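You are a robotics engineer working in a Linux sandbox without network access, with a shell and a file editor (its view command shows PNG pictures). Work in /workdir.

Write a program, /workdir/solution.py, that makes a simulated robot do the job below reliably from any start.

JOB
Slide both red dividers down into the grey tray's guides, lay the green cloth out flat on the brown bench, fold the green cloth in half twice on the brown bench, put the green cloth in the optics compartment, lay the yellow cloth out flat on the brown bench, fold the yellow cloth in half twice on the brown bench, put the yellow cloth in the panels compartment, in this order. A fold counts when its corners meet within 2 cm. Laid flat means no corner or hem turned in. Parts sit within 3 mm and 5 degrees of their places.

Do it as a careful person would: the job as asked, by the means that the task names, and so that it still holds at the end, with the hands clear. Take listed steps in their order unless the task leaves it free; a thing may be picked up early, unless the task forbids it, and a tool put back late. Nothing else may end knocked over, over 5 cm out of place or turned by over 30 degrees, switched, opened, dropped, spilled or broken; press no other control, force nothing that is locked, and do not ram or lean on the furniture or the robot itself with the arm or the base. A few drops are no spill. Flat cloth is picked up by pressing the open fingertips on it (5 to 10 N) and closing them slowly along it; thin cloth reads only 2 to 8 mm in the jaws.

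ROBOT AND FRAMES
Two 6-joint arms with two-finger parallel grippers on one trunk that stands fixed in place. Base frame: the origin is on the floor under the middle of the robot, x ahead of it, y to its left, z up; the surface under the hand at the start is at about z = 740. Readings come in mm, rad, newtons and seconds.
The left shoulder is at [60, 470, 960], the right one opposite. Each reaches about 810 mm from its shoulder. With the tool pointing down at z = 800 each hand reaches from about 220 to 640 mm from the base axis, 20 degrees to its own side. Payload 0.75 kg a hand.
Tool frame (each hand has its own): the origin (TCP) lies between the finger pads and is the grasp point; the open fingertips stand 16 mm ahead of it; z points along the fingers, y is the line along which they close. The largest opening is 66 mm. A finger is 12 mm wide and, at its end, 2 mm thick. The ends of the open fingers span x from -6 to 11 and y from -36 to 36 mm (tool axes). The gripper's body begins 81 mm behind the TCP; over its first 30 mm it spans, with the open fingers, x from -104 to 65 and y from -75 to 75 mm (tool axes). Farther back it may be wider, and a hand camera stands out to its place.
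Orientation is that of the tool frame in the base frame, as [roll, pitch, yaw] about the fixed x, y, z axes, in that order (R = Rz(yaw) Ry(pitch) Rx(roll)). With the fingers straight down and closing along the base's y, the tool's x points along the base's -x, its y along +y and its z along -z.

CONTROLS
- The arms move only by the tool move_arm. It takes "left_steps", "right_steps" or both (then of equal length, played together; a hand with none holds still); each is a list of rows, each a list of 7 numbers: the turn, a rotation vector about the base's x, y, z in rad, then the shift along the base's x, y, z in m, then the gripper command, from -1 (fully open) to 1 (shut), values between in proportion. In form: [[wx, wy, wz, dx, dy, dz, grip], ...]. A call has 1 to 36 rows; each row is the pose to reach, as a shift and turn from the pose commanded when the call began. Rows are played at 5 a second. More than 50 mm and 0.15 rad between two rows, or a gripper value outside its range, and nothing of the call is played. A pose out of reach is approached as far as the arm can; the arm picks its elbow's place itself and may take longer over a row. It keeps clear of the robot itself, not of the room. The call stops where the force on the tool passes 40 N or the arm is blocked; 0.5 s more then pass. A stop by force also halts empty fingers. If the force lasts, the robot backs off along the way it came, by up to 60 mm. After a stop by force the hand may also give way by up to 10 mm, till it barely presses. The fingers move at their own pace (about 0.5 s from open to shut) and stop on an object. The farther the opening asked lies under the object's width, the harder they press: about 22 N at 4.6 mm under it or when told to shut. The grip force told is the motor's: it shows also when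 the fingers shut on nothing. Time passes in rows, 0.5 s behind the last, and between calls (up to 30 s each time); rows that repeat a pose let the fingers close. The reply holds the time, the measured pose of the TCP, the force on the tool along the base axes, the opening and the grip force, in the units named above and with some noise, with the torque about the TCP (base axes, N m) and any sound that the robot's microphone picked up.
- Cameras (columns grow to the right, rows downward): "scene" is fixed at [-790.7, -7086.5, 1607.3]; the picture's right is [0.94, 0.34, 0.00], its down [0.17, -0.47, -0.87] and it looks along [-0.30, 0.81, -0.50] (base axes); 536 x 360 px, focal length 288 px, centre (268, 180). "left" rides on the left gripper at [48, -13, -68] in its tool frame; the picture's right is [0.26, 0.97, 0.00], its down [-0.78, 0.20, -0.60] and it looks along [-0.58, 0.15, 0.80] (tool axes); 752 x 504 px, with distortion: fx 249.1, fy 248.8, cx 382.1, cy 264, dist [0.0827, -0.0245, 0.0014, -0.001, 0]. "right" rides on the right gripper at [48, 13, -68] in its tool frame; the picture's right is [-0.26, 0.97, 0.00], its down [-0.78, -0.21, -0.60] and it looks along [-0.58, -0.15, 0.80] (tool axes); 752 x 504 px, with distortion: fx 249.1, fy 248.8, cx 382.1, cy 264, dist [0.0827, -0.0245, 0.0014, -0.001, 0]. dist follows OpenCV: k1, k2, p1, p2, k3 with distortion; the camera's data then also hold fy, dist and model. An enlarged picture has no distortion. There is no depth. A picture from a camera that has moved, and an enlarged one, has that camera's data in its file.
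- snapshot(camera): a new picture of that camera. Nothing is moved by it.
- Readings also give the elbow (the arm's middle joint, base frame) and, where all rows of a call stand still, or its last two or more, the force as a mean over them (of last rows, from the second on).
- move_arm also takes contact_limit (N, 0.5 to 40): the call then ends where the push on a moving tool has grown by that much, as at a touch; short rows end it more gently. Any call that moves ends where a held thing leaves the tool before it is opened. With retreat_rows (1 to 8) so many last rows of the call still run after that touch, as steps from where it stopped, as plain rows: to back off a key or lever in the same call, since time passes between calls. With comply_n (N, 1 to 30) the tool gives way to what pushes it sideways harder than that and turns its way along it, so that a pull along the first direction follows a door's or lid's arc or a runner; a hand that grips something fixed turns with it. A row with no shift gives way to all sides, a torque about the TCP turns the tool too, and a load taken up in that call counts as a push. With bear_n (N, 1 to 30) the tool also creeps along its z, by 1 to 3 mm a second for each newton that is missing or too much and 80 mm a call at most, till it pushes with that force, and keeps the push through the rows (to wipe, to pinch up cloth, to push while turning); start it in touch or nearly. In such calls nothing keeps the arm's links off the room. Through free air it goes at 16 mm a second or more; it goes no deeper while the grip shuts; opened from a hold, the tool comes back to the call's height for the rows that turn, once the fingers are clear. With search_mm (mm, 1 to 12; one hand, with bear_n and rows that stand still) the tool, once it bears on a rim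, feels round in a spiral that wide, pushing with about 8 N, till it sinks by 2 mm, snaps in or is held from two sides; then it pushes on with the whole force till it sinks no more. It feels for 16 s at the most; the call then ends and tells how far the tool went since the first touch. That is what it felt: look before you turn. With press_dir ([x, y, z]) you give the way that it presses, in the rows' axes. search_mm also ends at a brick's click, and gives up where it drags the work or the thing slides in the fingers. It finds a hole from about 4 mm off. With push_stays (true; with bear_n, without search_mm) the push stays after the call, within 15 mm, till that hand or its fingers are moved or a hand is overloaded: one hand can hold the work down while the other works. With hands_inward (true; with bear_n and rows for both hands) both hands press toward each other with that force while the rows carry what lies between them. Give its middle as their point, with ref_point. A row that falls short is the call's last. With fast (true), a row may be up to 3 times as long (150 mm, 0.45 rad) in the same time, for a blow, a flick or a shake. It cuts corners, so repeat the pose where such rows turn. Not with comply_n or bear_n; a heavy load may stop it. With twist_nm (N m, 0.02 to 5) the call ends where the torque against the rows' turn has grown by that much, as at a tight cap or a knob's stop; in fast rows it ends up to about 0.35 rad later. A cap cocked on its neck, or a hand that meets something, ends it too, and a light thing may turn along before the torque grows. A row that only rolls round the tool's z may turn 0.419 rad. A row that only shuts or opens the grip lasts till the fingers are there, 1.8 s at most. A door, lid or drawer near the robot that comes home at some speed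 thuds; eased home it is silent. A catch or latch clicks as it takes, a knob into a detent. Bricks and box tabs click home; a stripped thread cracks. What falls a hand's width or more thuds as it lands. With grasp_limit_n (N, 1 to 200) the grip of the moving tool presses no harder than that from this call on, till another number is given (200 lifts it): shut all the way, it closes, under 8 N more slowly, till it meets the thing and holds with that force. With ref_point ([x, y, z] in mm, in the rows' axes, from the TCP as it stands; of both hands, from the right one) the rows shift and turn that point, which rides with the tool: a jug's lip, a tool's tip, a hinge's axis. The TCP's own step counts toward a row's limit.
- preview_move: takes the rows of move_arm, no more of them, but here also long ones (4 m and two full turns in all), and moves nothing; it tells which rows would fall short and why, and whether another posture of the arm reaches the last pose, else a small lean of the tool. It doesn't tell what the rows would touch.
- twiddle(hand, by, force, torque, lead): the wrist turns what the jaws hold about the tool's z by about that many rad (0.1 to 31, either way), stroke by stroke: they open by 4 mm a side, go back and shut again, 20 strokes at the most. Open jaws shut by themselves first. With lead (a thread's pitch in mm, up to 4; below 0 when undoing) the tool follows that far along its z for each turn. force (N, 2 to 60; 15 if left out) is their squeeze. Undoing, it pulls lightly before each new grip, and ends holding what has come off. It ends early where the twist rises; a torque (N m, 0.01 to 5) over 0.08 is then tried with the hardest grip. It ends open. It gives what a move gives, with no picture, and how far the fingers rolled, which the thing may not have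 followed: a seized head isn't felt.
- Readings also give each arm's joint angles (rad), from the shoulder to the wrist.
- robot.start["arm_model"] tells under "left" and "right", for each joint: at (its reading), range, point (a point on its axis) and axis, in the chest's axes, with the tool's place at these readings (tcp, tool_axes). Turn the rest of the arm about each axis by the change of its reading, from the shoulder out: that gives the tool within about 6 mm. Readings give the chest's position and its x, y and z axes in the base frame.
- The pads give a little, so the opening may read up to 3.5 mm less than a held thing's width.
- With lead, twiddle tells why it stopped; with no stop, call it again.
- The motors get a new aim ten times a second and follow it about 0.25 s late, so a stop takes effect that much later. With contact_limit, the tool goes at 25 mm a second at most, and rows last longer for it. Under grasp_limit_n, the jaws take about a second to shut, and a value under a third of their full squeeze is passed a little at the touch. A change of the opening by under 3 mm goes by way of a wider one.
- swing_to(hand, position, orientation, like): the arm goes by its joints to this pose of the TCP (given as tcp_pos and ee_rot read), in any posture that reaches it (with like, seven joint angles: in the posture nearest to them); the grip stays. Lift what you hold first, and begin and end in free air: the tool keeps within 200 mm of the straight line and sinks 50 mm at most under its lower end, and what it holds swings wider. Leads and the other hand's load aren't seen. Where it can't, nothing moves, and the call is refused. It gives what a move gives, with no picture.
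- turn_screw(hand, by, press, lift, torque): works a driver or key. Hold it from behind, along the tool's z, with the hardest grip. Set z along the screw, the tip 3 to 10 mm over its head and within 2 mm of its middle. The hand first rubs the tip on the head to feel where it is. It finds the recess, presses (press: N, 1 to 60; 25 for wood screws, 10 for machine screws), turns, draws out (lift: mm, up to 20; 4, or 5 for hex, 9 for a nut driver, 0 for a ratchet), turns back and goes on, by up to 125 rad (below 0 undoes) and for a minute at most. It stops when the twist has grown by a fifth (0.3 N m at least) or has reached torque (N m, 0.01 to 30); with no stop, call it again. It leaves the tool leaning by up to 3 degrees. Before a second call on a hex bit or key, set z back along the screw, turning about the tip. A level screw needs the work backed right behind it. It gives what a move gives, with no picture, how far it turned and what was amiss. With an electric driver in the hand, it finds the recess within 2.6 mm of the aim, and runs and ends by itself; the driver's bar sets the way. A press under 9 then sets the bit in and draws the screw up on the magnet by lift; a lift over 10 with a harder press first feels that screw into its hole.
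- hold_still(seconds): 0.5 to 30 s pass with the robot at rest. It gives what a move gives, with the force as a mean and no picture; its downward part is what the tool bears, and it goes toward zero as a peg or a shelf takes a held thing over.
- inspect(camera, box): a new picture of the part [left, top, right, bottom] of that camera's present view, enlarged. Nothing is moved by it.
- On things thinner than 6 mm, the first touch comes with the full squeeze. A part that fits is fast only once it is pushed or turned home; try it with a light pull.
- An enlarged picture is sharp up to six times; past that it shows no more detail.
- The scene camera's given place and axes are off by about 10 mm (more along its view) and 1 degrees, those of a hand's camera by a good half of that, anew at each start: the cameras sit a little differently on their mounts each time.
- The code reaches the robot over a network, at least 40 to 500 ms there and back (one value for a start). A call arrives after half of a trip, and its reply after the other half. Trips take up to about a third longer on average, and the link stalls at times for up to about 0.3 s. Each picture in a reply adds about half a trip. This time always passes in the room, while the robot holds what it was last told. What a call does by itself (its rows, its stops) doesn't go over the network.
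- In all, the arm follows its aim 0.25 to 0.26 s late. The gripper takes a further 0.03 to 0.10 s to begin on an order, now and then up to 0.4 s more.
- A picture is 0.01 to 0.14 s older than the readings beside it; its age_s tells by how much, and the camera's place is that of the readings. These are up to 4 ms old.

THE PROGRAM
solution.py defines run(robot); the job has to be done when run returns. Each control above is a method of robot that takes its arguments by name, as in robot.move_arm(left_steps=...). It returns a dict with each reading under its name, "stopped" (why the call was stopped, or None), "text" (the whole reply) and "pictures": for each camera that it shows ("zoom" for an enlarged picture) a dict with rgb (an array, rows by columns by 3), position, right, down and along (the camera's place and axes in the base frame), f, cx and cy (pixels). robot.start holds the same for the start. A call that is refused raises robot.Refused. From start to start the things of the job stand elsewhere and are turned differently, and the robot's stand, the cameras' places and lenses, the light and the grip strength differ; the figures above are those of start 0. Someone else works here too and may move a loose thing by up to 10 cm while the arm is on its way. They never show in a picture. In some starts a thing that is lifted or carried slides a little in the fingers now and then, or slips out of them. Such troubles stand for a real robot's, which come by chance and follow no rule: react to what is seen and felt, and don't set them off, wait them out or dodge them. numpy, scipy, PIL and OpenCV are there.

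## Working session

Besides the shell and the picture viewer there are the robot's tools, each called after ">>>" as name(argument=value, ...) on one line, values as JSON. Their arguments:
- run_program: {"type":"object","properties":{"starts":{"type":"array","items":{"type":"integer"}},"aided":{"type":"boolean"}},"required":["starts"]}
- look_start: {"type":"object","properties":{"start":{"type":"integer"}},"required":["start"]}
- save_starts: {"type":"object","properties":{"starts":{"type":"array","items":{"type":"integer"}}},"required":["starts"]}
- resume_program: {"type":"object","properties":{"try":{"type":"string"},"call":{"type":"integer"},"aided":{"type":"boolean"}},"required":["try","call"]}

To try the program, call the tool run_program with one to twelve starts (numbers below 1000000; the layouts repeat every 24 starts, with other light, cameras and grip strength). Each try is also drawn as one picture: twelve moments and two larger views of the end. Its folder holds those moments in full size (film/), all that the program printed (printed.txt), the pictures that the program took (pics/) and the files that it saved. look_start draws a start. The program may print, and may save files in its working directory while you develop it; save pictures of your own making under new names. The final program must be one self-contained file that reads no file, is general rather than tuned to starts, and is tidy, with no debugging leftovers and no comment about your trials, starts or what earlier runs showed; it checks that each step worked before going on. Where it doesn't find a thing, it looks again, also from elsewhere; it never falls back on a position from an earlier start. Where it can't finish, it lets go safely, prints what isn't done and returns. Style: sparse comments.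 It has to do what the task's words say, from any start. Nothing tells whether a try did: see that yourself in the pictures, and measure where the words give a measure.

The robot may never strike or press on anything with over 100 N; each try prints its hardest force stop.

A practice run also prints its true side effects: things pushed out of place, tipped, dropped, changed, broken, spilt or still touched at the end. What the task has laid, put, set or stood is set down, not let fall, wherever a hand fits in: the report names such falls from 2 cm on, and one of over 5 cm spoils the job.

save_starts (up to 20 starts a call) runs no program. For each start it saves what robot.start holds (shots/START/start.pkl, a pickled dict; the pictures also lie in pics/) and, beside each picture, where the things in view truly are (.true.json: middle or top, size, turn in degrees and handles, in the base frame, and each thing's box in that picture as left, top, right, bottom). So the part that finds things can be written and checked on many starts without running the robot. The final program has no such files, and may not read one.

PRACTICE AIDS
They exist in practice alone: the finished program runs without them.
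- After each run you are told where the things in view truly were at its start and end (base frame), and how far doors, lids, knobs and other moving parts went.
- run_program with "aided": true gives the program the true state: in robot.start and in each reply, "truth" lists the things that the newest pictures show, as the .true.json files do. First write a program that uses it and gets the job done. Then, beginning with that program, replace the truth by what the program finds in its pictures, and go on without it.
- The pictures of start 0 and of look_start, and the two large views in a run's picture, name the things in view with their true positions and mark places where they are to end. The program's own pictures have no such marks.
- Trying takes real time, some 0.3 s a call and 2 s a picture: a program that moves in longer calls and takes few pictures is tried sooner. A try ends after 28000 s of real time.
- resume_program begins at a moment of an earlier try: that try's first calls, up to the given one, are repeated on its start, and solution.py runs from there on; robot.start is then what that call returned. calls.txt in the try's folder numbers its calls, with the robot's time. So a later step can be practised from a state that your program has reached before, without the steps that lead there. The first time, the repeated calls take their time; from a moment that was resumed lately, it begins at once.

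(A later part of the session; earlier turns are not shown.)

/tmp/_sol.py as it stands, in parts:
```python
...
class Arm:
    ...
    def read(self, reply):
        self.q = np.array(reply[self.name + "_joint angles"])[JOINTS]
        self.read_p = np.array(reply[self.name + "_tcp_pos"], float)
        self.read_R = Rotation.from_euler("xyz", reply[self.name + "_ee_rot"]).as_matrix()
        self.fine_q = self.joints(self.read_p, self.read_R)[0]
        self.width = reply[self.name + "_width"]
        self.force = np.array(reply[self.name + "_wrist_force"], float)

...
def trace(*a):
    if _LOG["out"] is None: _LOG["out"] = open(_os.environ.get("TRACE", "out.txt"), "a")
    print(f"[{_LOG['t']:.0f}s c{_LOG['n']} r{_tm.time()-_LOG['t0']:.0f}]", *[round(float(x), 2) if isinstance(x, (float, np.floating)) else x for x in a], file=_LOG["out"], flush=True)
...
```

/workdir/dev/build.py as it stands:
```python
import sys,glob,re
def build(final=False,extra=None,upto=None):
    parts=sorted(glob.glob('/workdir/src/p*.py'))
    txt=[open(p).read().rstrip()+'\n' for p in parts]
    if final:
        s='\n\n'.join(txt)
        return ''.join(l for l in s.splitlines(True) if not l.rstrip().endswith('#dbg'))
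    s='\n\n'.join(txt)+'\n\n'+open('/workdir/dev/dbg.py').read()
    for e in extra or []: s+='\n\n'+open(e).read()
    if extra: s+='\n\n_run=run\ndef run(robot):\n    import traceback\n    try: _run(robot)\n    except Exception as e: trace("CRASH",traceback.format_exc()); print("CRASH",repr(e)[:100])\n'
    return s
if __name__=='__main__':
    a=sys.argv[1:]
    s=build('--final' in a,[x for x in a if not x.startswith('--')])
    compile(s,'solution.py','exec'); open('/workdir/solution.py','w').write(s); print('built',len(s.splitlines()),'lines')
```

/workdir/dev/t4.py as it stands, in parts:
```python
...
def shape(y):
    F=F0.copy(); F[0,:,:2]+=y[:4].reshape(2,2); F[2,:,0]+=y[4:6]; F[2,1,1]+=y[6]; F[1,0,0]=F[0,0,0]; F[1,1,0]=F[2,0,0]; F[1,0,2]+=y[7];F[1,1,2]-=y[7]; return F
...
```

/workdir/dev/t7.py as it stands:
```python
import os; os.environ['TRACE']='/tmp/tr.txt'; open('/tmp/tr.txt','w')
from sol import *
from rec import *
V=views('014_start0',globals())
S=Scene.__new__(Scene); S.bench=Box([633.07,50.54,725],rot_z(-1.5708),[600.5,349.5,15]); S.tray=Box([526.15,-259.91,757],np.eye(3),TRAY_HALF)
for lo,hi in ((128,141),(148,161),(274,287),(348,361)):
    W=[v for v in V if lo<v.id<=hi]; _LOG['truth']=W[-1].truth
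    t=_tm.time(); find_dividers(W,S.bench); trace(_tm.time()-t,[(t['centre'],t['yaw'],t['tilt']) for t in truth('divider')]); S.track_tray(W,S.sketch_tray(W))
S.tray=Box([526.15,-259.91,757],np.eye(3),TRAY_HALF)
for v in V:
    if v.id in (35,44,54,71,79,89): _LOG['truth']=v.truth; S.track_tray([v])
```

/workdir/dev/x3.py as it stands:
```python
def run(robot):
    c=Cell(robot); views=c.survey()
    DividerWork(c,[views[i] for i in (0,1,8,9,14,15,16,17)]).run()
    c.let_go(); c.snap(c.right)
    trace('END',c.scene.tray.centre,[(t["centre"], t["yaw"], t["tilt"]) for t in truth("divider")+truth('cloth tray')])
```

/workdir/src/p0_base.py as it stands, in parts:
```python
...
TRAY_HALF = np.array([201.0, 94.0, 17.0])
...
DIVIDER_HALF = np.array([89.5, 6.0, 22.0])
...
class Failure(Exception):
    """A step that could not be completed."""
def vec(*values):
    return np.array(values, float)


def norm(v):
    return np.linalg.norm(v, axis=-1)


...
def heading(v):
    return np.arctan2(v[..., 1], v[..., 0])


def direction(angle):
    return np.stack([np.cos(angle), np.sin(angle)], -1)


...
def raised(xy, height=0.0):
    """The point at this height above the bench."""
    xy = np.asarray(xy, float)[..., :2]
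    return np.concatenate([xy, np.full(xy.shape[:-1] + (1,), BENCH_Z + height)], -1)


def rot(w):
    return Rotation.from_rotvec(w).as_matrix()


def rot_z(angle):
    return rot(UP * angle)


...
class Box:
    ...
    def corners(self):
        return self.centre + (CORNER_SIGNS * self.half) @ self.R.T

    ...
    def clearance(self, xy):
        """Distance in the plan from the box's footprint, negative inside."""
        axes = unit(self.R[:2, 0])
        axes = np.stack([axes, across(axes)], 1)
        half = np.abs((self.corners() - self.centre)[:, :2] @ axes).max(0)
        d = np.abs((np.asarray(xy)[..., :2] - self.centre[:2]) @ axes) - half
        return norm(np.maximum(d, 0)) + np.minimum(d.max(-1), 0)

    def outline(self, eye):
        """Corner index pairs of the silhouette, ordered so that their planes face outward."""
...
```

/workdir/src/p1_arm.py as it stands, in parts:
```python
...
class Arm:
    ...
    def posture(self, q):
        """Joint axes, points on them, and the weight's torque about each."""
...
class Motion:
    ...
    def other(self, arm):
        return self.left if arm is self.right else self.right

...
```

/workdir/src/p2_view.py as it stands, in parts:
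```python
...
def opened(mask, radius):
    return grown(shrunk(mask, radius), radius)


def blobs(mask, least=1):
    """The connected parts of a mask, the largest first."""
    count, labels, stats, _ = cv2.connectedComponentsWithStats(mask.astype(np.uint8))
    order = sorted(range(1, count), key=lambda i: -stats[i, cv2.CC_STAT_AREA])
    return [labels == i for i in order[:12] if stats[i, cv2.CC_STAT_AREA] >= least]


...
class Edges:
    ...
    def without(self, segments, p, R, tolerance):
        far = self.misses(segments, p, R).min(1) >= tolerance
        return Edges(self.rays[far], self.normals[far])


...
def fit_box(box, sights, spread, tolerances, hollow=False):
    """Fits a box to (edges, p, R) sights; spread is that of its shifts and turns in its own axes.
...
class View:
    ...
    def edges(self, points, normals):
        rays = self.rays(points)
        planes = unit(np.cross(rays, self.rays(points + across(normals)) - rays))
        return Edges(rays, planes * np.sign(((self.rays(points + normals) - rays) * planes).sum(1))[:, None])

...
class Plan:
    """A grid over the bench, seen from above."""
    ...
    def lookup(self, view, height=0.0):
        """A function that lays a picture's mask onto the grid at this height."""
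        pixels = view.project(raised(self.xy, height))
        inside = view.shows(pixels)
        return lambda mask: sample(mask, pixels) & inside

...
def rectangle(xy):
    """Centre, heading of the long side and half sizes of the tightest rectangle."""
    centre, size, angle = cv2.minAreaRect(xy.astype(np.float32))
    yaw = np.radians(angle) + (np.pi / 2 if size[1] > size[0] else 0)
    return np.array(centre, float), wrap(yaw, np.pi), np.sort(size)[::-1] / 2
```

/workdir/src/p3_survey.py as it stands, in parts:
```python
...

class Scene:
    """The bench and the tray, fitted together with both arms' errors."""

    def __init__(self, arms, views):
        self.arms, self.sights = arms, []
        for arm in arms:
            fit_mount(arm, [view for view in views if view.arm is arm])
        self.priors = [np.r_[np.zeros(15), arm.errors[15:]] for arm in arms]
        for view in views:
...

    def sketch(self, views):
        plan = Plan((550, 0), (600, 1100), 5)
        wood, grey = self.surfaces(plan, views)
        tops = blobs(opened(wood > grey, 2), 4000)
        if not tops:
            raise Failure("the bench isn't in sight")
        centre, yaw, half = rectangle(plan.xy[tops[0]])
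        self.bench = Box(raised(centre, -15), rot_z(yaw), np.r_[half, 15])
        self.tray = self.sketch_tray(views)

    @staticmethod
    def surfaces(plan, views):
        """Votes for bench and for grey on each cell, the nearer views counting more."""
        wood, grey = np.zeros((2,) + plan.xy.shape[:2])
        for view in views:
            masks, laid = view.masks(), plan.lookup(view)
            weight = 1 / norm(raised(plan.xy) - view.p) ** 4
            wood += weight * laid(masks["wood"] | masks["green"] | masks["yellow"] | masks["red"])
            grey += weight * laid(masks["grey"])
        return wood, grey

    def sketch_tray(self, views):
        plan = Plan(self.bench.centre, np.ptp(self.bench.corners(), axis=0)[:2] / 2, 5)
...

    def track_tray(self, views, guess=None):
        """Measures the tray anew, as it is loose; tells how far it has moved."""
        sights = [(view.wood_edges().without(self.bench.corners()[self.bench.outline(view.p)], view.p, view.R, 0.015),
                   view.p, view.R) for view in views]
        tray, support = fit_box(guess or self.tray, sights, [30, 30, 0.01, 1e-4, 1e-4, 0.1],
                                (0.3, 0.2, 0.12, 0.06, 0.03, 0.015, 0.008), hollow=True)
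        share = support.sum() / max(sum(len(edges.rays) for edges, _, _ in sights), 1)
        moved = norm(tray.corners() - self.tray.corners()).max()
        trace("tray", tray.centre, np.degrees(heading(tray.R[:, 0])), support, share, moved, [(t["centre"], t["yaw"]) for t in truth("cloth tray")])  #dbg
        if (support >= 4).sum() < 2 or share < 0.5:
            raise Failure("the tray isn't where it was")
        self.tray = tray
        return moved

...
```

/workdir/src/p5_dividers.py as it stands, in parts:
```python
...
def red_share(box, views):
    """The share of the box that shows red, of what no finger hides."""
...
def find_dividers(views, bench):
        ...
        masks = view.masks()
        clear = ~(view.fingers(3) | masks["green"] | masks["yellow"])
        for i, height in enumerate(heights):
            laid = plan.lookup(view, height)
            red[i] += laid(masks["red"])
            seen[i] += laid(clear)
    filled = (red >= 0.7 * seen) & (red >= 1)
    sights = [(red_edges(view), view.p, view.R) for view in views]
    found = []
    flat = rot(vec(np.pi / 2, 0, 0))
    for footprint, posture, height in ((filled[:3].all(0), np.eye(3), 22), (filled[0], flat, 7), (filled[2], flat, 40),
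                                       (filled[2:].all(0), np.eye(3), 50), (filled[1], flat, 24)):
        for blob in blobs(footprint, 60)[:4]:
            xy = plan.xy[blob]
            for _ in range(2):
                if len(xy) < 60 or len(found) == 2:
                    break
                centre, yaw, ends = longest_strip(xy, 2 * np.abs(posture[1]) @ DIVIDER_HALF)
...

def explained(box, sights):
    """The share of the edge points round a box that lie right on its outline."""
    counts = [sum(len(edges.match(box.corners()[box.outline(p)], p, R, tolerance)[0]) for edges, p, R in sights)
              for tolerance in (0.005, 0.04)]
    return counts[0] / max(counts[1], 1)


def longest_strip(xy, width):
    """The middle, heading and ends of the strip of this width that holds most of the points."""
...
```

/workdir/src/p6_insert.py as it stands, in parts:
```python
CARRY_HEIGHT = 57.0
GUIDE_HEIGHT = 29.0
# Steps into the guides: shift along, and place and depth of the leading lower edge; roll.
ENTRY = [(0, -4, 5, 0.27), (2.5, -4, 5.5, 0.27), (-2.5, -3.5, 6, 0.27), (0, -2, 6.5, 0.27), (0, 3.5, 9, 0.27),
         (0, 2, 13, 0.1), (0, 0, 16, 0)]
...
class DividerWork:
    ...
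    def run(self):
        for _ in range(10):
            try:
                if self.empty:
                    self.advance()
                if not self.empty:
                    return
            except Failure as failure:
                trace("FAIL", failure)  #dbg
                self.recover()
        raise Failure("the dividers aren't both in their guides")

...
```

```bash
cd /workdir/dev && cat > sol.py <<'E'
import os; os.environ.setdefault('TRACE','/tmp/tr.txt'); open(os.environ['TRACE'],'w').close()
import build as _b
open('/tmp/_sol.py','w').write(_b.build())
exec(compile(open('/tmp/_sol.py').read(),'/tmp/_sol.py','exec'))
__all__=[k for k in globals() if not k.startswith('__')]
E
python3 t7.py; cut -c1-220 /tmp/tr.txt
```

```text
[0s c0 r3] candidate 22 [ 546.06 -259.57  764.52] [ 0.04 -0.03  1.  ] 468 0.97 0.96
[0s c0 r3] candidate 22 [437.07  32.03 761.86] [-0.    0.01  1.  ] 213 1.0 0.97
[0s c0 r3] dividers [(array([ 546.06, -259.57,  764.52]), np.float64(91.4), np.float64(1.0)), (array([437.07,  32.03, 761.86]), np.float64(125.8), np.float64(1.0))]
[0s c0 r3] 0.69 [([439.0, 32.0, 762.0], -54.0, 0), ([546.0, -260.0, 766.0], 90.0, 0)]
[0s c0 r3] tray [ 524.13 -259.92  757.  ] -0.07 [ 0  0  0  0  0  0 33  1 48  1 36 24  0  0  0  0  0  0 70  0 77  0 23  3  0  0  0  0  0  0 40 39  0 18  0  0  0  0 26  1 12  1 26  1 38  1 30  0] 0.9 2.14 [([525.0, -260.0,
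[0s c0 r4] candidate 22 [ 547.76 -264.84  780.59] [-0.18 -0.02  0.98] 533 0.98 1.0
[0s c0 r4] candidate 22 [436.7   32.24 762.85] [0.02 0.01 1.  ] 218 1.0 0.97
[0s c0 r4] dividers [(array([ 547.76, -264.84,  780.59]), np.float64(93.6), np.float64(0.98)), (array([436.7 ,  32.24, 762.85]), np.float64(125.8), np.float64(1.0))]
[0s c0 r4] 0.69 [([439.0, 32.0, 762.0], -54.0, 0), ([548.0, -265.0, 781.0], 93.0, 10)]
[0s c0 r4] tray [ 521.51 -260.93  757.  ] 0.2 [ 0  0  0  0  0  0 32  1 45  1 37 23  0  0  0  0  0  0 69  0 78  0 24  2  0  0  0  0  0  0 41 39  0 20  0  0  0  0 25  4 12  1 26  1 37  1 30  0] 0.9 3.61 [([522.0, -261.0, 7
[0s c0 r5] candidate 22 [ 529.59 -233.98  767.64] [0.06 0.62 0.78] 374 0.95 0.68
[0s c0 r5] candidate 22 [ 520.62 -231.84  754.84] [0.17 0.27 0.95] 47 0.8 0.91
[0s c0 r5] dividers [(array([ 529.59, -233.98,  767.64]), np.float64(94.6), np.float64(0.78)), (array([ 520.62, -231.84,  754.84]), np.float64(97.9), np.float64(0.95))]
[0s c0 r5] 0.65 [([439.0, 32.0, 762.0], -54.0, 0), ([530.0, -234.0, 768.0], 98.0, 90)]
[0s c0 r5] tray [ 628.28 -368.2   757.  ] -89.91 [ 0  0  0  0  0  0  0  0 18 24  0  0  0  0  0  0  0  0  0 24  3 24  0  0  0  0  0  0  0  0  0  0  0 19  0  0  0  0  1 12  0  0  0  0  5  0  0  0] 0.22 402.82 [([522.0, -26Traceback (most recent call last):
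  File "/workdir/dev/t7.py", line 8, in <module>
    t=_tm.time(); find_dividers(W,S.bench); trace(_tm.time()-t,[(t['centre'],t['yaw'],t['tilt']) for t in truth('divider')]); S.track_tray(W,S.sketch_tray(W))
                                                                                                                              ~~~~~~~~~~~~^^^^^^^^^^^^^^^^^^^^
  File "/tmp/_sol.py", line 731, in track_tray
    raise Failure("the tray isn't where it was")
sol.Failure: the tray isn't where it was
```

```bash
cd /workdir && python3 - <<'E'
s=open('/workdir/src/p3_survey.py').read()
a=s.index('    def sketch(self'); b=s.index('    def track_tray(self')
s=s[:a]+'''    def sketch(self, views):
        plan = Plan((550, 0), (600, 1100), 5)
        tops = blobs(opened(woodiness(plan, views, 0, ("wood", "green", "yellow", "red")) > 0, 2), 4000)
        if not tops:
            raise Failure("the bench isn't in sight")
        centre, yaw, half = rectangle(plan.xy[tops[0]])
        self.bench = Box(raised(centre, -15), rot_z(yaw), np.r_[half, 15])
        self.tray = self.sketch_tray(views)

    def sketch_tray(self, views):
        """The tray-sized patch of the bench that shows most grey, with most wood round it."""
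        plan = Plan(self.bench.centre, np.ptp(self.bench.corners(), axis=0)[:2] / 2, 6)
        wood = woodiness(plan, views, TRAY_HALF[2], ("wood",)) * (self.bench.clearance(plan.xy) < -15)
        offsets, best = Plan((0, 0), 246, 6).xy, (-np.inf,)
        for yaw in np.arange(-15, 15) * np.pi / 30:
            gap = Box(np.zeros(3), rot_z(yaw), TRAY_HALF).clearance(offsets)
            score = cv2.filter2D(wood, -1, (gap < 30) - 2.0 * (gap < 0), borderType=cv2.BORDER_CONSTANT)
            if score.max() > best[0]:
                best = score.max(), plan.xy.reshape(-1, 2)[score.argmax()], yaw
        return Box(raised(best[1], TRAY_HALF[2]), rot_z(best[2]), TRAY_HALF)

'''+s[b:]
s=s.replace('''class Scene:''','''def woodiness(plan, views, height, kinds):
    """From 1 where a cell shows these kinds to -1 where it shows grey; nearer views count more."""
    wood, grey = np.zeros((2,) + plan.xy.shape[:2])
    for view in views:
        masks, laid = view.masks(), plan.lookup(view, height)
        weight = (300 / norm(raised(plan.xy) - view.p)) ** 4
        wood += weight * laid(np.any([masks[kind] for kind in kinds], axis=0))
        grey += weight * laid(masks["grey"])
    return (wood - grey) / (wood + grey + 1e-9)


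class Scene:''')
open('/workdir/src/p3_survey.py','w').write(s)
s=open('/workdir/src/p5_dividers.py').read()
a=s.index('    found = []\n    flat'); b=s.index('def explained')
s=s[:a]+'''    standing, flat = np.eye(3), rot(vec(np.pi / 2, 0, 0))
    found = []
    for cases, least in (([(filled[:3].all(0), standing, 22)], 0.88),
                         ([(filled[0], flat, 7), (filled[1], flat, 24), (filled[2], flat, 40),
                           (filled[1:3].all(0), standing, 30), (filled[2:].all(0), standing, 52)], 0.7)):
        boxes = [fit_box(guess, sights, [15, 6, 6, 0.3, 0.1, 0.1], (0.06, 0.03, 0.015, 0.008, 0.005))[0]
                 for footprint, *pose in cases for guess in divider_guesses(plan, footprint, *pose)]
        boxes = [box for box in boxes if red_share(box, views) > 0.8]
        while boxes and len(found) < 2:
            support, share, box = max(((*explained(box, sights), box) for box in boxes), key=lambda fit: fit[0] * fit[1] ** 2)
            trace("candidate", box.centre, box.R[2], support, share)  #dbg
            boxes.remove(box)
            if support > 40 and share > least and all(norm(other.centre - box.centre) > 25 for other in found):
                found.append(box)
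                sights = [(edges.without(box.corners()[box.outline(p)], p, R, 0.012), p, R) for edges, p, R in sights]
        if len(found) == 2:
            break
    trace("dividers", [(b.centre, round(np.degrees(heading(b.R[:, 0])), 1), round(b.R[2, 2], 2)) for b in found])  #dbg
    return found


def divider_guesses(plan, footprint, posture, height):
    for blob in blobs(footprint, 60)[:3]:
        xy = plan.xy[blob]
        for _ in range(2):
            if len(xy) >= 60:
                centre, yaw, reach = longest_strip(xy, 2 * np.abs(posture[1]) @ DIVIDER_HALF)
                for along in (reach[0] + DIVIDER_HALF[0], reach[1] - DIVIDER_HALF[0]):
                    guess = Box(raised(centre + direction(yaw) * along, height), rot_z(yaw) @ posture, DIVIDER_HALF)
                    yield guess
                xy = xy[guess.clearance(xy) > 8]


'''+s[b:]
s=s.replace('''    """The share of the edge points round a box that lie right on its outline."""''','''    """How many edge points lie right on a box's outline, and their share of those round it."""''')
s=s.replace("    return counts[0] / max(counts[1], 1)","    return counts[0], counts[0] / max(counts[1], 1)")
open('/workdir/src/p5_dividers.py','w').write(s)
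s=open('/workdir/src/p3_survey.py').read()
s=s.replace("np.degrees(heading(tray.R[:, 0])), support, share","np.degrees(heading(tray.R[:, 0])), support[support > 0], share")
open('/workdir/src/p3_survey.py','w').write(s)
E
cd dev; python3 t7.py; grep -v candidate /tmp/tr.txt | cut -c1-220 
```

```text
[0s c0 r3] dividers [(array([ 546.06, -259.57,  764.52]), np.float64(91.4), np.float64(1.0)), (array([437.07,  32.03, 761.85]), np.float64(125.8), np.float64(1.0))]
[0s c0 r3] 0.67 [([439.0, 32.0, 762.0], -54.0, 0), ([546.0, -260.0, 766.0], 90.0, 0)]
[0s c0 r3] tray [ 524.13 -259.92  757.  ] -0.06 [33  1 48  1 36 24 70 77 23  3 40 39 18 26  1 12  1 26  1 38  1 30] 0.9 2.14 [([525.0, -260.0, 757.0], -90.0)]
[0s c0 r4] dividers [(array([ 547.76, -264.84,  780.59]), np.float64(93.6), np.float64(0.98)), (array([436.7 ,  32.24, 762.85]), np.float64(125.8), np.float64(1.0))]
[0s c0 r4] 0.63 [([439.0, 32.0, 762.0], -54.0, 0), ([548.0, -265.0, 781.0], 93.0, 10)]
[0s c0 r4] tray [ 521.52 -260.93  757.  ] 0.2 [32  1 45  1 37 23 69 78 24  2 41 39 20 25  4 12  1 26  1 37  1 30] 0.9 3.61 [([522.0, -261.0, 757.0], -90.0)]
[0s c0 r6] dividers [(array([436.82,  32.35, 761.86]), np.float64(125.8), np.float64(1.0)), (array([ 529.71, -233.98,  768.09]), np.float64(98.2), np.float64(-0.13))]
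[0s c0 r6] 1.54 [([439.0, 32.0, 762.0], -54.0, 0), ([530.0, -234.0, 768.0], 98.0, 90)]
[0s c0 r6] tray [ 520.94 -261.3   757.  ] 0.14 [33  1 52  1 33 24 68 64 24  3 41 40 19 29 12  1 27  1 44  1 26] 0.92 0.89 [([522.0, -261.0, 757.0], -90.0)]
[0s c0 r7] dividers [(array([ 547.06, -261.17,  761.95]), np.float64(90.7), np.float64(1.0)), (array([ 559.97, -442.25,  766.48]), np.float64(91.6), np.float64(-0.15))]
[0s c0 r7] 1.36 [([547.0, -261.0, 762.0], -90.0, 0), ([560.0, -440.0, 766.0], 91.0, 90)]
[0s c0 r8] tray [ 537.84 -452.83  757.  ] -0.76 [26 40 17  3 12  1 25 34  1 28 33 26] 0.65 195.56 [([538.0, -446.0, 757.0], -91.0)]
[0s c0 r8] tray [ 526.45 -260.49  757.  ] 0.05 [91  5 33] 1.0 0.85 [([527.0, -260.0, 757.0], -90.0)]
[0s c0 r8] tray [ 525.95 -260.69  757.  ] 0.06 [91  5 32] 1.0 0.56 [([527.0, -260.0, 757.0], -90.0)]
[0s c0 r8] tray [ 526.09 -260.38  757.  ] 0.07 [88  5 31] 1.0 0.37 [([527.0, -260.0, 757.0], -90.0)]
[0s c0 r8] tray [ 523.48 -260.21  757.  ] -0.06 [119  58  20] 1.0 2.87 [([525.0, -260.0, 757.0], -90.0)]
[0s c0 r8] tray [ 523.74 -260.3   757.  ] -0.08 [85  5 36] 1.0 0.36 [([525.0, -260.0, 757.0], -90.0)]
[0s c0 r8] tray [ 523.53 -260.36  757.  ] -0.08 [87  6 34] 1.0 0.24 [([525.0, -260.0, 757.0], -90.0)]
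```

```bash
cd /workdir && sed -i 's/for _ in range(10):\n            try/XX/' src/p6_insert.py && python3 - <<'E'
s=open('/workdir/src/p6_insert.py').read()
s=s.replace("        for _ in range(10):\n            try:","        for _ in range(ROUNDS):\n            try:").replace("GUIDE_HEIGHT = 29.0\n","GUIDE_HEIGHT = 29.0\nROUNDS = 5\n")
open('/workdir/src/p6_insert.py','w').write(s)
E
python3 dev/build.py dev/x3.py
```

```text
built 1284 lines
```

>>> run_program(starts=[0,16,14,7], aided=true)

```text
start 0: the program ran to its end; ended at 232 s after 171 calls; force stops 0; side effects: cloth tray was pushed out of place; picture: runs/015_start0/film.png
truly, at the start (base frame, mm): divider middle [439.0, 32.0, 762.0], turned -54.0 degrees; divider middle [332.0, -16.0, 762.0], turned 86.0 degrees; green cloth middle [424.0, 390.0, 760.0], its own corners [[414.0, 370.0, 741.0], [377.0, 331.0, 744.0], [416.0, 279.0, 756.0], [491.0, 452.0, 741.0]], 30% lying open; brown bench top [635.0, 50.0, 740.0], turned -90.0 degrees; yellow cloth middle [626.0, 289.0, 758.0], its own corners [[574.0, 374.0, 743.0], [599.0, 297.0, 741.0], [616.0, 204.0, 741.0], [611.0, 346.0, 760.0]], 22% lying open; panels compartment top [639.0, -260.0, 744.0], turned -90.0 degrees; cloth tray middle [527.0, -260.0, 757.0], turned -90.0 degrees
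truly, at the end (base frame, mm): divider middle [355.0, -144.0, 766.0], turned 90.0 degrees; divider middle [397.0, -144.0, 766.0], turned 90.0 degrees; green cloth middle [424.0, 390.0, 760.0], its own corners [[414.0, 370.0, 741.0], [377.0, 331.0, 744.0], [416.0, 279.0, 756.0], [491.0, 452.0, 741.0]], 30% lying open; brown bench top [635.0, 50.0, 740.0], turned -90.0 degrees; optics compartment top [263.0, -145.0, 744.0], turned -90.0 degrees; yellow cloth middle [626.0, 289.0, 758.0], its own corners [[574.0, 374.0, 743.0], [599.0, 297.0, 741.0], [616.0, 204.0, 741.0], [611.0, 346.0, 760.0]], 22% lying open; panels compartment top [487.0, -144.0, 744.0], turned -90.0 degrees; cloth tray middle [375.0, -144.0, 757.0], turned -90.0 degrees
CRASH Failure("the dividers aren't both in their guides")

start 16: the program ran to its end; ended at 146 s after 87 calls; force stops 0; side effects: none; picture: runs/015_start16/film.png
truly, at the start (base frame, mm): divider middle [413.0, -40.0, 762.0], turned 82.0 degrees; divider middle [647.0, 96.0, 762.0], turned 143.0 degrees; green cloth middle [377.0, 423.0, 758.0], its own corners [[397.0, 409.0, 741.0], [362.0, 348.0, 743.0], [385.0, 439.0, 793.0], [414.0, 539.0, 742.0]], 27% lying open; brown bench top [635.0, 50.0, 740.0], turned -90.0 degrees; optics compartment top [415.0, -260.0, 744.0], turned -90.0 degrees; yellow cloth middle [596.0, 260.0, 755.0], its own corners [[640.0, 383.0, 741.0], [594.0, 282.0, 741.0], [565.0, 177.0, 741.0], [554.0, 314.0, 758.0]], 32% lying open; panels compartment top [639.0, -260.0, 744.0], turned -90.0 degrees; cloth tray middle [527.0, -260.0, 757.0], turned -90.0 degrees
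truly, at the end (base frame, mm): divider middle [548.0, -261.0, 766.0], turned 90.0 degrees; divider middle [505.0, -260.0, 766.0], turned 90.0 degrees; green cloth middle [377.0, 423.0, 758.0], its own corners [[397.0, 409.0, 741.0], [362.0, 348.0, 743.0], [385.0, 439.0, 793.0], [414.0, 539.0, 742.0]], 27% lying open; brown bench top [635.0, 50.0, 740.0], turned -90.0 degrees; optics compartment top [414.0, -260.0, 744.0], turned -90.0 degrees; yellow cloth middle [595.0, 260.0, 755.0], its own corners [[640.0, 383.0, 741.0], [594.0, 282.0, 741.0], [565.0, 175.0, 741.0], [554.0, 314.0, 758.0]], 32% lying open; panels compartment top [638.0, -260.0, 744.0], turned -90.0 degrees; cloth tray middle [526.0, -260.0, 757.0], turned -90.0 degrees

start 14: the program ran to its end; ended at 203 s after 149 calls; force stops 0; side effects: cloth tray was pushed out of place; picture: runs/015_start14/film.png
truly, at the start (base frame, mm): divider middle [445.0, -54.0, 762.0], turned -76.0 degrees; divider middle [642.0, -131.0, 762.0], turned 73.0 degrees; green cloth middle [373.0, 224.0, 754.0], its own corners [[409.0, 198.0, 741.0], [348.0, 148.0, 742.0], [424.0, 120.0, 765.0], [417.0, 314.0, 741.0]], 34% lying open; brown bench top [635.0, -50.0, 740.0], turned -90.0 degrees; optics compartment top [415.0, -360.0, 744.0], turned -90.0 degrees; yellow cloth middle [626.0, 204.0, 760.0], its own corners [[596.0, 305.0, 741.0], [623.0, 204.0, 740.0], [641.0, 85.0, 741.0], [628.0, 229.0, 799.0]], 24% lying open
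truly, at the end (base frame, mm): divider middle [341.0, -107.0, 746.0], turned 82.0 degrees; divider middle [395.0, 80.0, 762.0], turned 31.0 degrees; green cloth middle [373.0, 224.0, 754.0], its own corners [[409.0, 198.0, 741.0], [348.0, 148.0, 742.0], [424.0, 120.0, 765.0], [417.0, 314.0, 741.0]], 34% lying open; brown bench top [635.0, -50.0, 740.0], turned -90.0 degrees; optics compartment top [486.0, -91.0, 744.0], turned 163.0 degrees; yellow cloth middle [626.0, 204.0, 760.0], its own corners [[596.0, 305.0, 741.0], [623.0, 204.0, 740.0], [641.0, 85.0, 741.0], [628.0, 229.0, 799.0]], 24% lying open; panels compartment top [422.0, -305.0, 744.0], turned 163.0 degrees; cloth tray middle [454.0, -198.0, 757.0], turned 163.0 degrees
CRASH Failure("the dividers aren't both in their guides")

start 7: the program ran to its end; ended at 128 s after 95 calls; force stops 0; side effects: none; picture: runs/015_start7/film.png
truly, at the start (base frame, mm): divider middle [621.0, -181.0, 762.0], turned 29.0 degrees; divider middle [371.0, -127.0, 762.0], turned -99.0 degrees; green cloth middle [310.0, 221.0, 757.0], its own corners [[352.0, 203.0, 741.0], [296.0, 141.0, 742.0], [313.0, 199.0, 781.0], [330.0, 326.0, 741.0]], 27% lying open; brown bench top [585.0, -100.0, 740.0], turned -90.0 degrees; optics compartment top [365.0, -410.0, 744.0], turned -90.0 degrees; yellow cloth middle [580.0, 140.0, 757.0], its own corners [[529.0, 210.0, 741.0], [558.0, 135.0, 741.0], [578.0, 41.0, 741.0], [516.0, 149.0, 741.0]], 22% lying open; panels compartment top [589.0, -410.0, 744.0], turned -90.0 degrees; cloth tray middle [477.0, -410.0, 757.0], turned -90.0 degrees
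truly, at the end (base frame, mm): divider middle [452.0, -410.0, 766.0], turned 90.0 degrees; divider middle [494.0, -411.0, 766.0], turned -90.0 degrees; green cloth middle [310.0, 221.0, 757.0], its own corners [[352.0, 203.0, 741.0], [296.0, 141.0, 742.0], [313.0, 199.0, 781.0], [330.0, 326.0, 741.0]], 27% lying open; brown bench top [585.0, -100.0, 740.0], turned -90.0 degrees; optics compartment top [362.0, -410.0, 744.0], turned -90.0 degrees; yellow cloth middle [580.0, 140.0, 757.0], its own corners [[529.0, 210.0, 741.0], [558.0, 135.0, 741.0], [578.0, 41.0, 741.0], [516.0, 149.0, 741.0]], 22% lying open; panels compartment top [586.0, -410.0, 744.0], turned -90.0 degrees; cloth tray middle [474.0, -410.0, 757.0], turned -90.0 degrees
```

```bash
cd /workdir && for s in 0 16 14 7; do echo == $s; grep -E -A1 "entered|seated" runs/015_start$s/out.txt | grep -v -E "refit|--" | tr -d '\n' | sed 's/\[[0-9]*s c/\n&/g' | cut -c1-150 | head -12; grep -E "FAIL|STOP|TEXT|CRASH|END" runs/015_start$s/out.txt | cut -c1-200|head; done
```

```text
== 0

[55s c38 r61] entered [[ 89.81   0.51  17.89] [-89.19   0.2   17.36]] [-6.  -1.3  0.6]
[61s c46 r69] seated [[ 89.77  -0.79  -0.52] [-89.22  -0.69   1.4 ]]
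[80s c58 r85] entered [[ 90.65   0.44  14.28] [-88.35   1.53  13.86]] [-4.2  0.7  0.3]
[132s c98 r133] entered [[ 87.01  -3.43  14.7 ] [-91.98  -2.83  15.  ]] [ 1.5  0.1 11.5]
[188s c137 r189] entered [[ 89.84   1.12  12.83] [-89.16   0.63  13.29]] [-2.6 -1.8  0.1]
[193s c143 r195] seated [[ 89.17  -0.08   5.67] [-89.67   0.89  -1.76]]
[85s c65 r91] FAIL the divider doesn't reach the tray's floor
[136s c105 r141] FAIL the divider doesn't reach the tray's floor
[193s c143 r195] FAIL the divider didn't stay in its guides
[216s c158 r217] FAIL the divider isn't where it should be
[232s c171 r233] CRASH Traceback (most recent call last):
== 16

[69s c39 r67] entered [[ 89.37  -0.17  17.56] [-89.63   0.06  17.82]] [-3.8 -1.6 -1.4]
[75s c45 r75] seated [[ 89.12  -1.18  -0.53] [-89.88  -1.15   0.12]]
[136s c79 r124] entered [[ 90.13   0.51  11.33] [-88.87   0.67  11.77]] [-2.5 -0.3  0.3]
[142s c85 r132] seated [[ 89.42  -0.47  -0.59] [-89.57   0.     0.35]]
[88s c51 r86] FAIL the divider isn't where it should be
[146s c87 r135] END [ 532.42 -256.96  757.  ] [([548.0, -261.0, 766.0], 90.0, 0), ([505.0, -260.0, 766.0], 90.0, 0), ([526.0, -260.0, 757.0], -90.0, 0)]
== 14

[59s c39 r58] entered [[ 89.85   0.68  14.99] [-89.15   0.5   14.81]] [-4.5 -0.4  0.1]
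[63s c46 r66] FAIL the divider doesn't reach the tray's floor
[98s c69 r97] FAIL the fingers missed the divider
[125s c89 r121] FAIL the divider isn't where it should be
[155s c112 r153] FAIL the fingers missed the divider
[183s c132 r183] FAIL the divider isn't where it should be
[203s c149 r202] CRASH Traceback (most recent call last):
== 7

[56s c39 r58] entered [[ 90.32  -0.78  13.9 ] [-88.68  -0.51  13.91]] [-2.1  0.4 -0.8]
[61s c45 r64] seated [[ 88.97  -1.41  -1.03] [-89.97  -1.44   3.47]]
[94s c69 r94] entered [[ 89.46  -0.02  13.73] [-89.54   0.23  13.64]] [-1.8  1.2 -0.5]
[100s c75 r100] seated [[ 88.86  -0.88  -1.01] [-90.13  -0.69   0.48]]
[119s c85 r115] entered [[ 89.68  -0.08  13.18] [-89.31   0.06  14.12]] [-2.1 -0.3 -0.6]
[124s c93 r122] seated [[ 89.27  -0.95  -0.82] [-89.72  -0.82  -0.18]]
[61s c45 r64] FAIL the divider didn't stay in its guides
[127s c95 r125] END [ 467.22 -413.52  757.  ] [([452.0, -410.0, 766.0], 90.0, 0), ([494.0, -411.0, 766.0], -90.0, 0), ([474.0, -410.0, 757.0], -90.0, 0)]
```

```bash
cd /workdir && sed -n '/c58 /,/c66 /p' runs/015_start0/out.txt | cut -c1-210; echo; sed -n '/c39 /,/c69 /p' runs/015_start14/out.txt | grep -v candidate| cut -c1-210; echo; sed -n '/c39 /,/FAIL/p' runs/015_start7/out.txt | cut -c1-210;  sed -n '/c45 /,/FAIL/p' runs/015_start16/out.txt | cut -c1-210
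```

```text
[80s c58 r85] entered [[ 90.65   0.44  14.28]
 [-88.35   1.53  13.86]] [-4.2  0.7  0.3]
[80s c59 r86] refit [ 2.63 -0.04  2.78] [0.58 2.72 0.47] [17 37  8  4  3  0] 0.91
[80s c59 r86] held [-61.76  -0.47  12.01] world [ 505.88 -256.29  782.53] [-1.39  2.78 92.71] [([508.0, -259.0, 781.0], -90.0, 1), ([551.0, -259.0, 766.0], 90.0, 0)]
[82s c61 r88] refit [ 2.73 -1.12 -4.91] [-1.68 -0.3   0.22] [ 0 21 10  6  3  0] 0.89
[82s c61 r88] held [-62.73  -1.53  17.56] world [ 506.68 -253.72  763.87] [-0.78 -1.35 93.08] [([509.0, -259.0, 766.0], -90.0, 0), ([551.0, -259.0, 766.0], 90.0, 0)]
[83s c63 r90] refit [ 0.27 -0.38 -0.19] [-0.36 -0.52 -0.36] [ 0 21 10  7  4  0] 0.89
[83s c63 r90] held [-62.93  -1.92  17.82] world [ 507.06 -253.61  763.29] [-0.05 -1.07 92.82] [([509.0, -259.0, 766.0], -90.0, 0), ([551.0, -259.0, 766.0], 90.0, 0)]
[85s c65 r91] refit [-0.99 -0.48  0.62] [-0.3  -1.2  -0.74] [ 0 19 21  9  5  0] 0.97
[85s c65 r91] held [-62.19  -2.38  16.92] world [ 507.56 -254.57  762.84] [ 0.78 -0.95 92.18] [([509.0, -259.0, 766.0], -90.0, 0), ([551.0, -259.0, 766.0], 90.0, 0)]
[85s c65 r91] FAIL the divider doesn't reach the tray's floor
[89s c68 r96] refit [-4.32  1.42  0.89] [ 1.34  0.64 -0.18] [17 46 34 44  6  0] 0.94
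[89s c68 r96] held [-58.33  -0.91  14.83] world [338.   -23.37 822.54] [ 0.55  1.13 90.18] [([340.0, -24.0, 824.0], -90.0, 1), ([551.0, -259.0, 766.0], 90.0, 0)]
[96s c73 r101] refit [ 0.11 -2.58 -1.14] [-1.37 -0.25 -0.85] [ 11  16 107  95   5  17] 1.0
[110s c86 r114] tray [ 529.21 -259.84  757.  ] 0.19 [33  1 46  1 35 23 70 75 23  3 38 40 17 27  3 12  1 26  2 39  1 28] 0.91 10.77 [([530.0, -259.0, 757.0], -90.0)]
[110s c86 r115] candidate [343.23 -19.56 764.05] [ 0.03 -0.03  1.  ] 459 1.0
[110s c86 r115] candidate [ 551.78 -259.    764.53] [ 0.03 -0.02  1.  ] 471 0.96
[110s c86 r115] dividers [(array([343.23, -19.56, 764.05]), np.float64(89.5), np.float64(1.0)), (array([ 551.78, -259.  ,  764.53]), np.float64(91.2), np.float64(1.0))]
[114s c88 r118] refit [-1.06  0.95 -1.88] [ 0.58  1.92 -0.19] [144  16 126   3   5  20] 1.0
[118s c90 r120] grasp right 11.5 [-0.93 -0.96 -1.88] [0. 0.] [-40.5  -0.   -0. ]
[120s c92 r122] refit [-0.37 -0.58 -0.24] [-0.26 -0.92 -0.49] [131  30  74  12   6  16] 1.0
[120s c92 r122] held [-41.08  -0.58  -1.61] world [341.85 -20.95 814.9 ] [ 0.41  0.02 88.96] [([344.0, -20.0, 815.0], -91.0, 0), ([551.0, -259.0, 766.0], 90.0, 0)]
[123s c94 r125] refit [-0.06  0.8  -1.35] [ 3.97 -0.9   0.16] [84 28 68  8  8 13] 0.96
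[123s c94 r125] held [-41.04   0.22  -0.25] world [ 550.7  -260.1   823.38] [ 3.84  1.89 90.05] [([552.0, -259.0, 825.0], -90.0, 0), ([551.0, -259.0, 766.0], 90.0, 0)]
[123s c94 r125] tray [ 529.3  -260.21  757.  ] 0.21 [92  4 36] 1.0 0.45 [([530.0, -259.0, 757.0], -90.0)]
[127s c97 r129] over [ 2.11 -3.66  4.55]
[132s c98 r133] entered [[ 87.01  -3.43  14.7 ]
 [-91.98  -2.83  15.  ]] [ 1.5  0.1 11.5]
[132s c99 r134] refit [ 0.06 -0.76  2.81] [-4.86  0.95 -0.32] [149  30  75  13   9  21] 1.0
[132s c99 r134] held [-41.01  -0.73  -3.01] world [ 553.9  -262.11  783.4 ] [-4.76 -3.15 89.62] [([555.0, -261.0, 784.0], -90.0, 5), ([539.0, -260.0, 766.0], 90.0, 1)]
[133s c101 r136] refit [ 0.02 -0.12  0.44] [-0.61  0.32 -0.05] [105  31  60  12   8  23] 0.99
[133s c101 r136] held [-41.02  -0.84  -3.45] world [ 559.63 -262.31  770.84] [-1.41 -0.97 89.46] [([560.0, -261.0, 771.0], -90.0, 1), ([539.0, -260.0, 766.0], 90.0, 1)]
[135s c103 r139] refit [ 0.01 -0.12  2.33] [-2.88  1.5  -0.07] [146  31  16   6   9  29] 1.0
[135s c103 r139] held [-41.    -0.89  -5.78] world [ 562.04 -262.67  768.  ] [-3.58 -1.39 89.38] [([563.0, -261.0, 766.0], -90.0, 0), ([539.0, -260.0, 766.0], 90.0, 0)]
[136s c105 r141] refit [-0.06  0.22 -1.61] [0.22 0.62 0.3 ] [147  31  18   3   8  13] 1.0
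[136s c105 r141] held [-40.92  -0.8   -4.16] world [ 562.45 -263.04  767.16] [-0.65  0.39 89.52] [([563.0, -261.0, 766.0], -90.0, 2), ([539.0, -260.0, 766.0], 90.0, 0)]
[136s c105 r141] FAIL the divider doesn't reach the tray's floor
[144s c108 r148] refit [ 0.08  1.16 -1.16] [ 3.13 -0.43  1.09] [133  32  73   9   8   0] 0.97
[144s c108 r148] held [-40.98   0.26  -2.91] world [335.44 -16.06 819.3 ] [  2.73  -3.14 -87.91] [([337.0, -16.0, 819.0], 92.0, 4), ([397.0, -144.0, 766.0], 90.0, 0)]
[150s c113 r154] refit [-0.12 -1.16  3.74] [-1.02  0.37 -0.86] [ 39   0 141   3   0  21] 1.0
[166s c126 r169] tray [ 374.48 -144.65  757.  ] 0.15 [11 42 11 25 75  7 46 79  5  7 19 15  1 25 27 15] 0.9 193.4 [([375.0, -144.0, 757.0], -90.0)]
[166s c126 r169] candidate [343.    -1.17 763.69] [-0.18 -0.01  0.98] 365 0.81
[166s c126 r169] candidate [342.59 -21.08 775.7 ] [-0.08 -0.01  1.  ] 367 0.8
[166s c126 r169] candidate [ 397.2  -143.35  768.81] [ 0.05 -0.1   0.99] 260 0.71
[166s c126 r169] candidate [ 396.64 -152.82  774.14] [ 0.14 -0.09  0.99] 210 0.57
[166s c126 r170] candidate [340.67 -12.05 797.73] [-0.13 -0.03  0.99] 380 0.82
[166s c126 r170] candidate [ 400.67 -144.05  764.82] [ 0.01  0.31 -0.95] 260 0.74
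[166s c126 r170] dividers [(array([340.67, -12.05, 797.73]), np.float64(89.7), np.float64(0.99)), (array([ 400.67, -144.05,  764.82]), np.float64(90.1), np.float64(-0.95))]
[173s c128 r176] refit [-1.86  0.69 -2.54] [ 2.23 -0.99 -0.43] [121  20   6  35   8  10] 1.0
[177s c130 r179] grasp right 11.5 [ 0.08 -2.26 -1.13] [0. 0.] [43.14  0.    0.  ]
[179s c132 r180] refit [ 0.49  0.62 -9.38] [ 0.72 10.56 -0.26] [ 57  32   9 176  25  20] 0.97
[179s c132 r180] held [-41.16  -0.62   3.57] world [341.35  -9.64 818.33] [-12.39  13.25  88.59] [([344.0, -9.0, 818.0], 89.0, 16), ([397.0, -144.0, 766.0], 90.0, 0)]
[181s c134 r183] refit [ 0.08  0.15 -0.27] [0.4  0.2  0.08] [ 40  19  10 179  24  20] 1.0
[181s c134 r183] held [-41.16  -0.77   3.85] world [ 352.99 -148.81  816.17] [-0.11  1.53 90.03] [([354.0, -148.0, 817.0], 90.0, 0), ([397.0, -144.0, 766.0], 90.0, 0)]
[181s c134 r183] tray [ 374.49 -145.11  757.  ] 0.3 [ 8 55] 1.0 1.02 [([375.0, -144.0, 757.0], -90.0)]
[184s c136 r185] over [-0.85  0.14  0.3 ]
[188s c137 r189] entered [[ 89.84   1.12  12.83]
 [-89.16   0.63  13.29]] [-2.6 -1.8  0.1]
[188s c138 r190] refit [-0.53  0.27  0.86] [ 0.3   0.65 -0.3 ] [ 26  28   9 179  18  19] 1.0
[188s c138 r190] held [-41.42  -1.03   2.87] world [ 351.99 -145.4   779.77] [-0.58  0.62 90.12] [([354.0, -145.0, 780.0], 90.0, 2), ([397.0, -144.0, 766.0], 90.0, 0)]
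[190s c140 r192] refit [-0.77 -0.47  1.15] [-0.27 -0.47  0.06] [143  11 179  19   0   0] 0.99
[190s c140 r192] held [-41.81  -0.54   1.55] world [ 352.71 -145.67  766.2 ] [ 0.02 -0.66 90.06] [([354.0, -144.0, 766.0], 90.0, 2), ([397.0, -144.0, 766.0], 90.0, 0)]
[193s c143 r195] refit [ 0.23 -0.69  1.75] [ 1.55 -1.94 -0.04] [106  16   5 125   5   9] 1.0
[193s c143 r195] tray [ 374.49 -145.09  757.  ] 0.32 [23 83] 0.99 0.1 [([375.0, -144.0, 757.0], -90.0)]
[193s c143 r195] seated [[ 89.17  -0.08   5.67]
 [-89.67   0.89  -1.76]]
[193s c143 r195] FAIL the divider didn't stay in its guides
[209s c156 r211] tray [ 374.41 -144.52  757.  ] 0.2 [26 39 15 25 66  7 46 79  4  7 18  5 15  1 22 26 16] 0.84 1.02 [([375.0, -144.0, 757.0], -90.0)]
[209s c156 r212] candidate [ 354.4  -143.65  768.38] [ 0.03 -0.04  1.  ] 308 0.86
[209s c156 r212] candidate [ 353.81 -153.79  774.76] [ 0.12 -0.04  0.99] 290 0.81
[209s c156 r212] candidate [ 398.24 -143.23  768.09] [ 0.04 -0.15  0.99] 289 0.76
[209s c156 r212] candidate [ 398.26 -161.19  768.94] [ 0.06 -0.15  0.99] 252 0.74
[209s c156 r212] candidate [ 353.06 -142.63  782.15] [ 0.21 -0.04  0.98] 326 0.9
[209s c156 r212] candidate [ 398.18 -143.19  768.36] [ 0.05 -0.15  0.99] 289 0.76
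[209s c156 r212] dividers [(array([ 353.06, -142.63,  782.15]), np.float64(91.0), np.float64(0.98)), (array([ 398.18, -143.19,  768.36]), np.float64(90.5), np.float64(0.99))]
[216s c158 r217] refit [-0.34 -0.49  1.52] [ 0.38  0.14 -1.46] [ 0  6  5 90  3 13] 0.78
[216s c158 r217] FAIL the divider isn't where it should be
[232s c171 r232] tray [ 374.44 -144.64  757.  ] 0.17 [24 39 15 24 65  7 46 79  4  8 17  6 15  1 22 27 15] 0.85 0.24 [([375.0, -144.0, 757.0], -90.0)]
[232s c171 r233] candidate [ 354.67 -144.18  766.36] [ 0.   -0.04  1.  ] 299 0.82
[232s c171 r233] candidate [ 353.92 -154.2   774.89] [ 0.12 -0.04  0.99] 295 0.82
[232s c171 r233] candidate [ 398.28 -143.25  768.1 ] [ 0.03 -0.15  0.99] 269 0.73
[232s c171 r233] candidate [ 398.3  -159.24  770.57] [ 0.08 -0.16  0.98] 241 0.72
[232s c171 r233] candidate [ 353.04 -142.71  782.58] [ 0.21 -0.04  0.98] 332 0.91
[232s c171 r233] candidate [ 396.99 -141.95  779.79] [-0.25  0.29 -0.92] 251 0.82
[232s c171 r233] dividers [(array([ 353.04, -142.71,  782.58]), np.float64(91.2), np.float64(0.98)), (array([ 396.99, -141.95,  779.79]), np.float64(85.8), np.float64(-0.92))]
[232s c171 r233] CRASH Traceback (most recent call last):
  File "solution.py", line 1283, in run
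    try: _run(robot)
         ~~~~^^^^^^^
  File "solution.py", line 1275, in run
    DividerWork(c,[views[i] for i in (0,1,8,9,14,15,16,17)]).run()
    ~~~~~~~~~~~~~~~~~~~~~~~~~~~~~~~~~~~~~~~~~~~~~~~~~~~~~~~~~~~~^^
  File "solution.py", line 1058, in run
    raise Failure("the dividers aren't both in their guides")
<run_path>.Failure: the dividers aren't both in their guides


[59s c39 r58] entered [[ 89.85   0.68  14.99]
 [-89.15   0.5   14.81]] [-4.5 -0.4  0.1]
[59s c40 r60] refit [ 1.61 -1.35 -4.53] [-0.36 -1.85  0.89] [ 15   7 113  11   7   0] 0.94
[59s c40 r60] held [-46.12  -1.5   -4.03] world [ 555.12 -359.33  775.87] [ 1.04 -2.06 90.73] [([549.0, -360.0, 779.0], -90.0, 1), ([642.0, -131.0, 762.0], 73.0, 0)]
[61s c42 r62] refit [ 0.54 -0.52 -1.61] [-0.12 -1.02  0.33] [ 14   7 113  16   7   0] 0.94
[61s c42 r62] held [-46.73  -2.07  -2.46] world [ 555.53 -359.21  764.  ] [ 0.96 -1.12 91.03] [([548.0, -360.0, 769.0], -90.0, 2), ([642.0, -131.0, 762.0], 73.0, 0)]
[62s c44 r64] refit [-0.21 -1.32  1.18] [-4.13 -1.31  0.05] [  9   9 118  13   7   0] 1.0
[62s c44 r64] held [-46.47  -3.35  -3.67] world [ 556.89 -359.46  764.4 ] [-2.2  -4.16 90.94] [([548.0, -360.0, 769.0], -90.0, 2), ([642.0, -131.0, 762.0], 73.0, 0)]
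[63s c46 r66] refit [-0.29  1.48  2.  ] [ 0.82 -1.23 -0.36] [126  20  50   2   7   0] 1.0
[63s c46 r66] held [-46.01  -1.68  -5.48] world [ 554.98 -359.93  765.27] [ 1.51  0.13 90.6 ] [([549.0, -360.0, 769.0], -90.0, 3), ([642.0, -131.0, 762.0], 73.0, 0)]
[63s c46 r66] FAIL the divider doesn't reach the tray's floor
[71s c49 r74] refit [-3.04  0.32 -3.2 ] [-2.63 -0.25  0.13] [3 9 6 0 0 0] 0.61
[89s c63 r90] tray [ 459.79 -198.47  757.  ] 73.28 [45 27 29  1 51 48 44 13 57 34 45 39 13 10  2 37 31 55  1 23  2] 0.94 440.59 [([454.0, -198.0, 757.0], 163.0)]
[89s c63 r91] dividers [(array([ 647.97, -130.68,  762.36]), np.float64(73.0), np.float64(1.0)), (array([ 305.68, -111.72,  751.12]), np.float64(78.7), np.float64(1.0))]
[93s c65 r93] refit [12.31  2.69  0.04] [-0.02 -0.05 -0.16] [  9   0   0 102   0  10] 0.96
[94s c67 r95] refit [-1.78 -0.35  0.13] [-0.14 -2.48  0.05] [ 10   5   0 110   0   9] 0.96
[98s c69 r97] grasp right 0.0 [0.79 2.68 2.98] [0. 0.] [-39.71  -0.     0.  ]

[56s c39 r58] entered [[ 90.32  -0.78  13.9 ]
 [-88.68  -0.51  13.91]] [-2.1  0.4 -0.8]
[56s c40 r59] refit [-0.01 -0.26  0.08] [-0.83  0.12 -0.06] [145  34  13   9   8  19] 1.0
[56s c40 r59] held [-41.11  -0.55   1.22] world [ 491.14 -413.01  779.96] [-0.73 -0.57 89.92] [([621.0, -181.0, 762.0], 29.0, 0), ([497.0, -410.0, 781.0], -90.0, 1)]
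[58s c42 r62] refit [ 0.02 -0.52  0.77] [-2.93  0.48  0.13] [161  34  17   6   8  19] 1.0
[58s c42 r62] held [-41.13  -1.05   0.45] world [ 492.35 -412.94  766.15] [-2.64 -2.28 90.25] [([621.0, -181.0, 762.0], 29.0, 0), ([498.0, -410.0, 766.0], -90.0, 1)]
[61s c45 r64] refit [-0.45  0.31  1.09] [ 0.64  1.21 -0.14] [135  15 138   5   0   0] 1.0
[61s c45 r64] tray [ 469.85 -412.91  757.  ] 0.06 [113  40  39] 1.0 0.44 [([476.0, -410.0, 757.0], -90.0)]
[61s c45 r64] seated [[ 88.97  -1.41  -1.03]
 [-89.97  -1.44   3.47]]
[61s c45 r64] FAIL the divider didn't stay in its guides
[75s c45 r75] refit [-0.02 -0.33 -0.16] [ 0.2   0.51 -0.06] [136  16 140   5   0   0] 1.0
[75s c45 r75] tray [ 532.95 -256.84  757.  ] 0.49 [114  39  41] 0.69 1.34 [([526.0, -260.0, 757.0], -90.0)]
[75s c45 r75] seated [[ 89.12  -1.18  -0.53]
 [-89.88  -1.15   0.12]]
[81s c47 r79] refit [-4.23 -0.92 -1.63] [ 0.08  1.09 -0.49] [89  4 21 18  5  2] 1.0
[86s c49 r82] grasp left 11.2 [-0.18  0.84 -3.29] [ 0.37 -0.26] [61.68 -0.   -0.  ]
[88s c51 r86] refit [1.63 0.08 1.28] [ 0.81  0.57 -0.8 ] [27  1 40  0 16 34] 0.72
[88s c51 r86] FAIL the divider isn't where it should be
```

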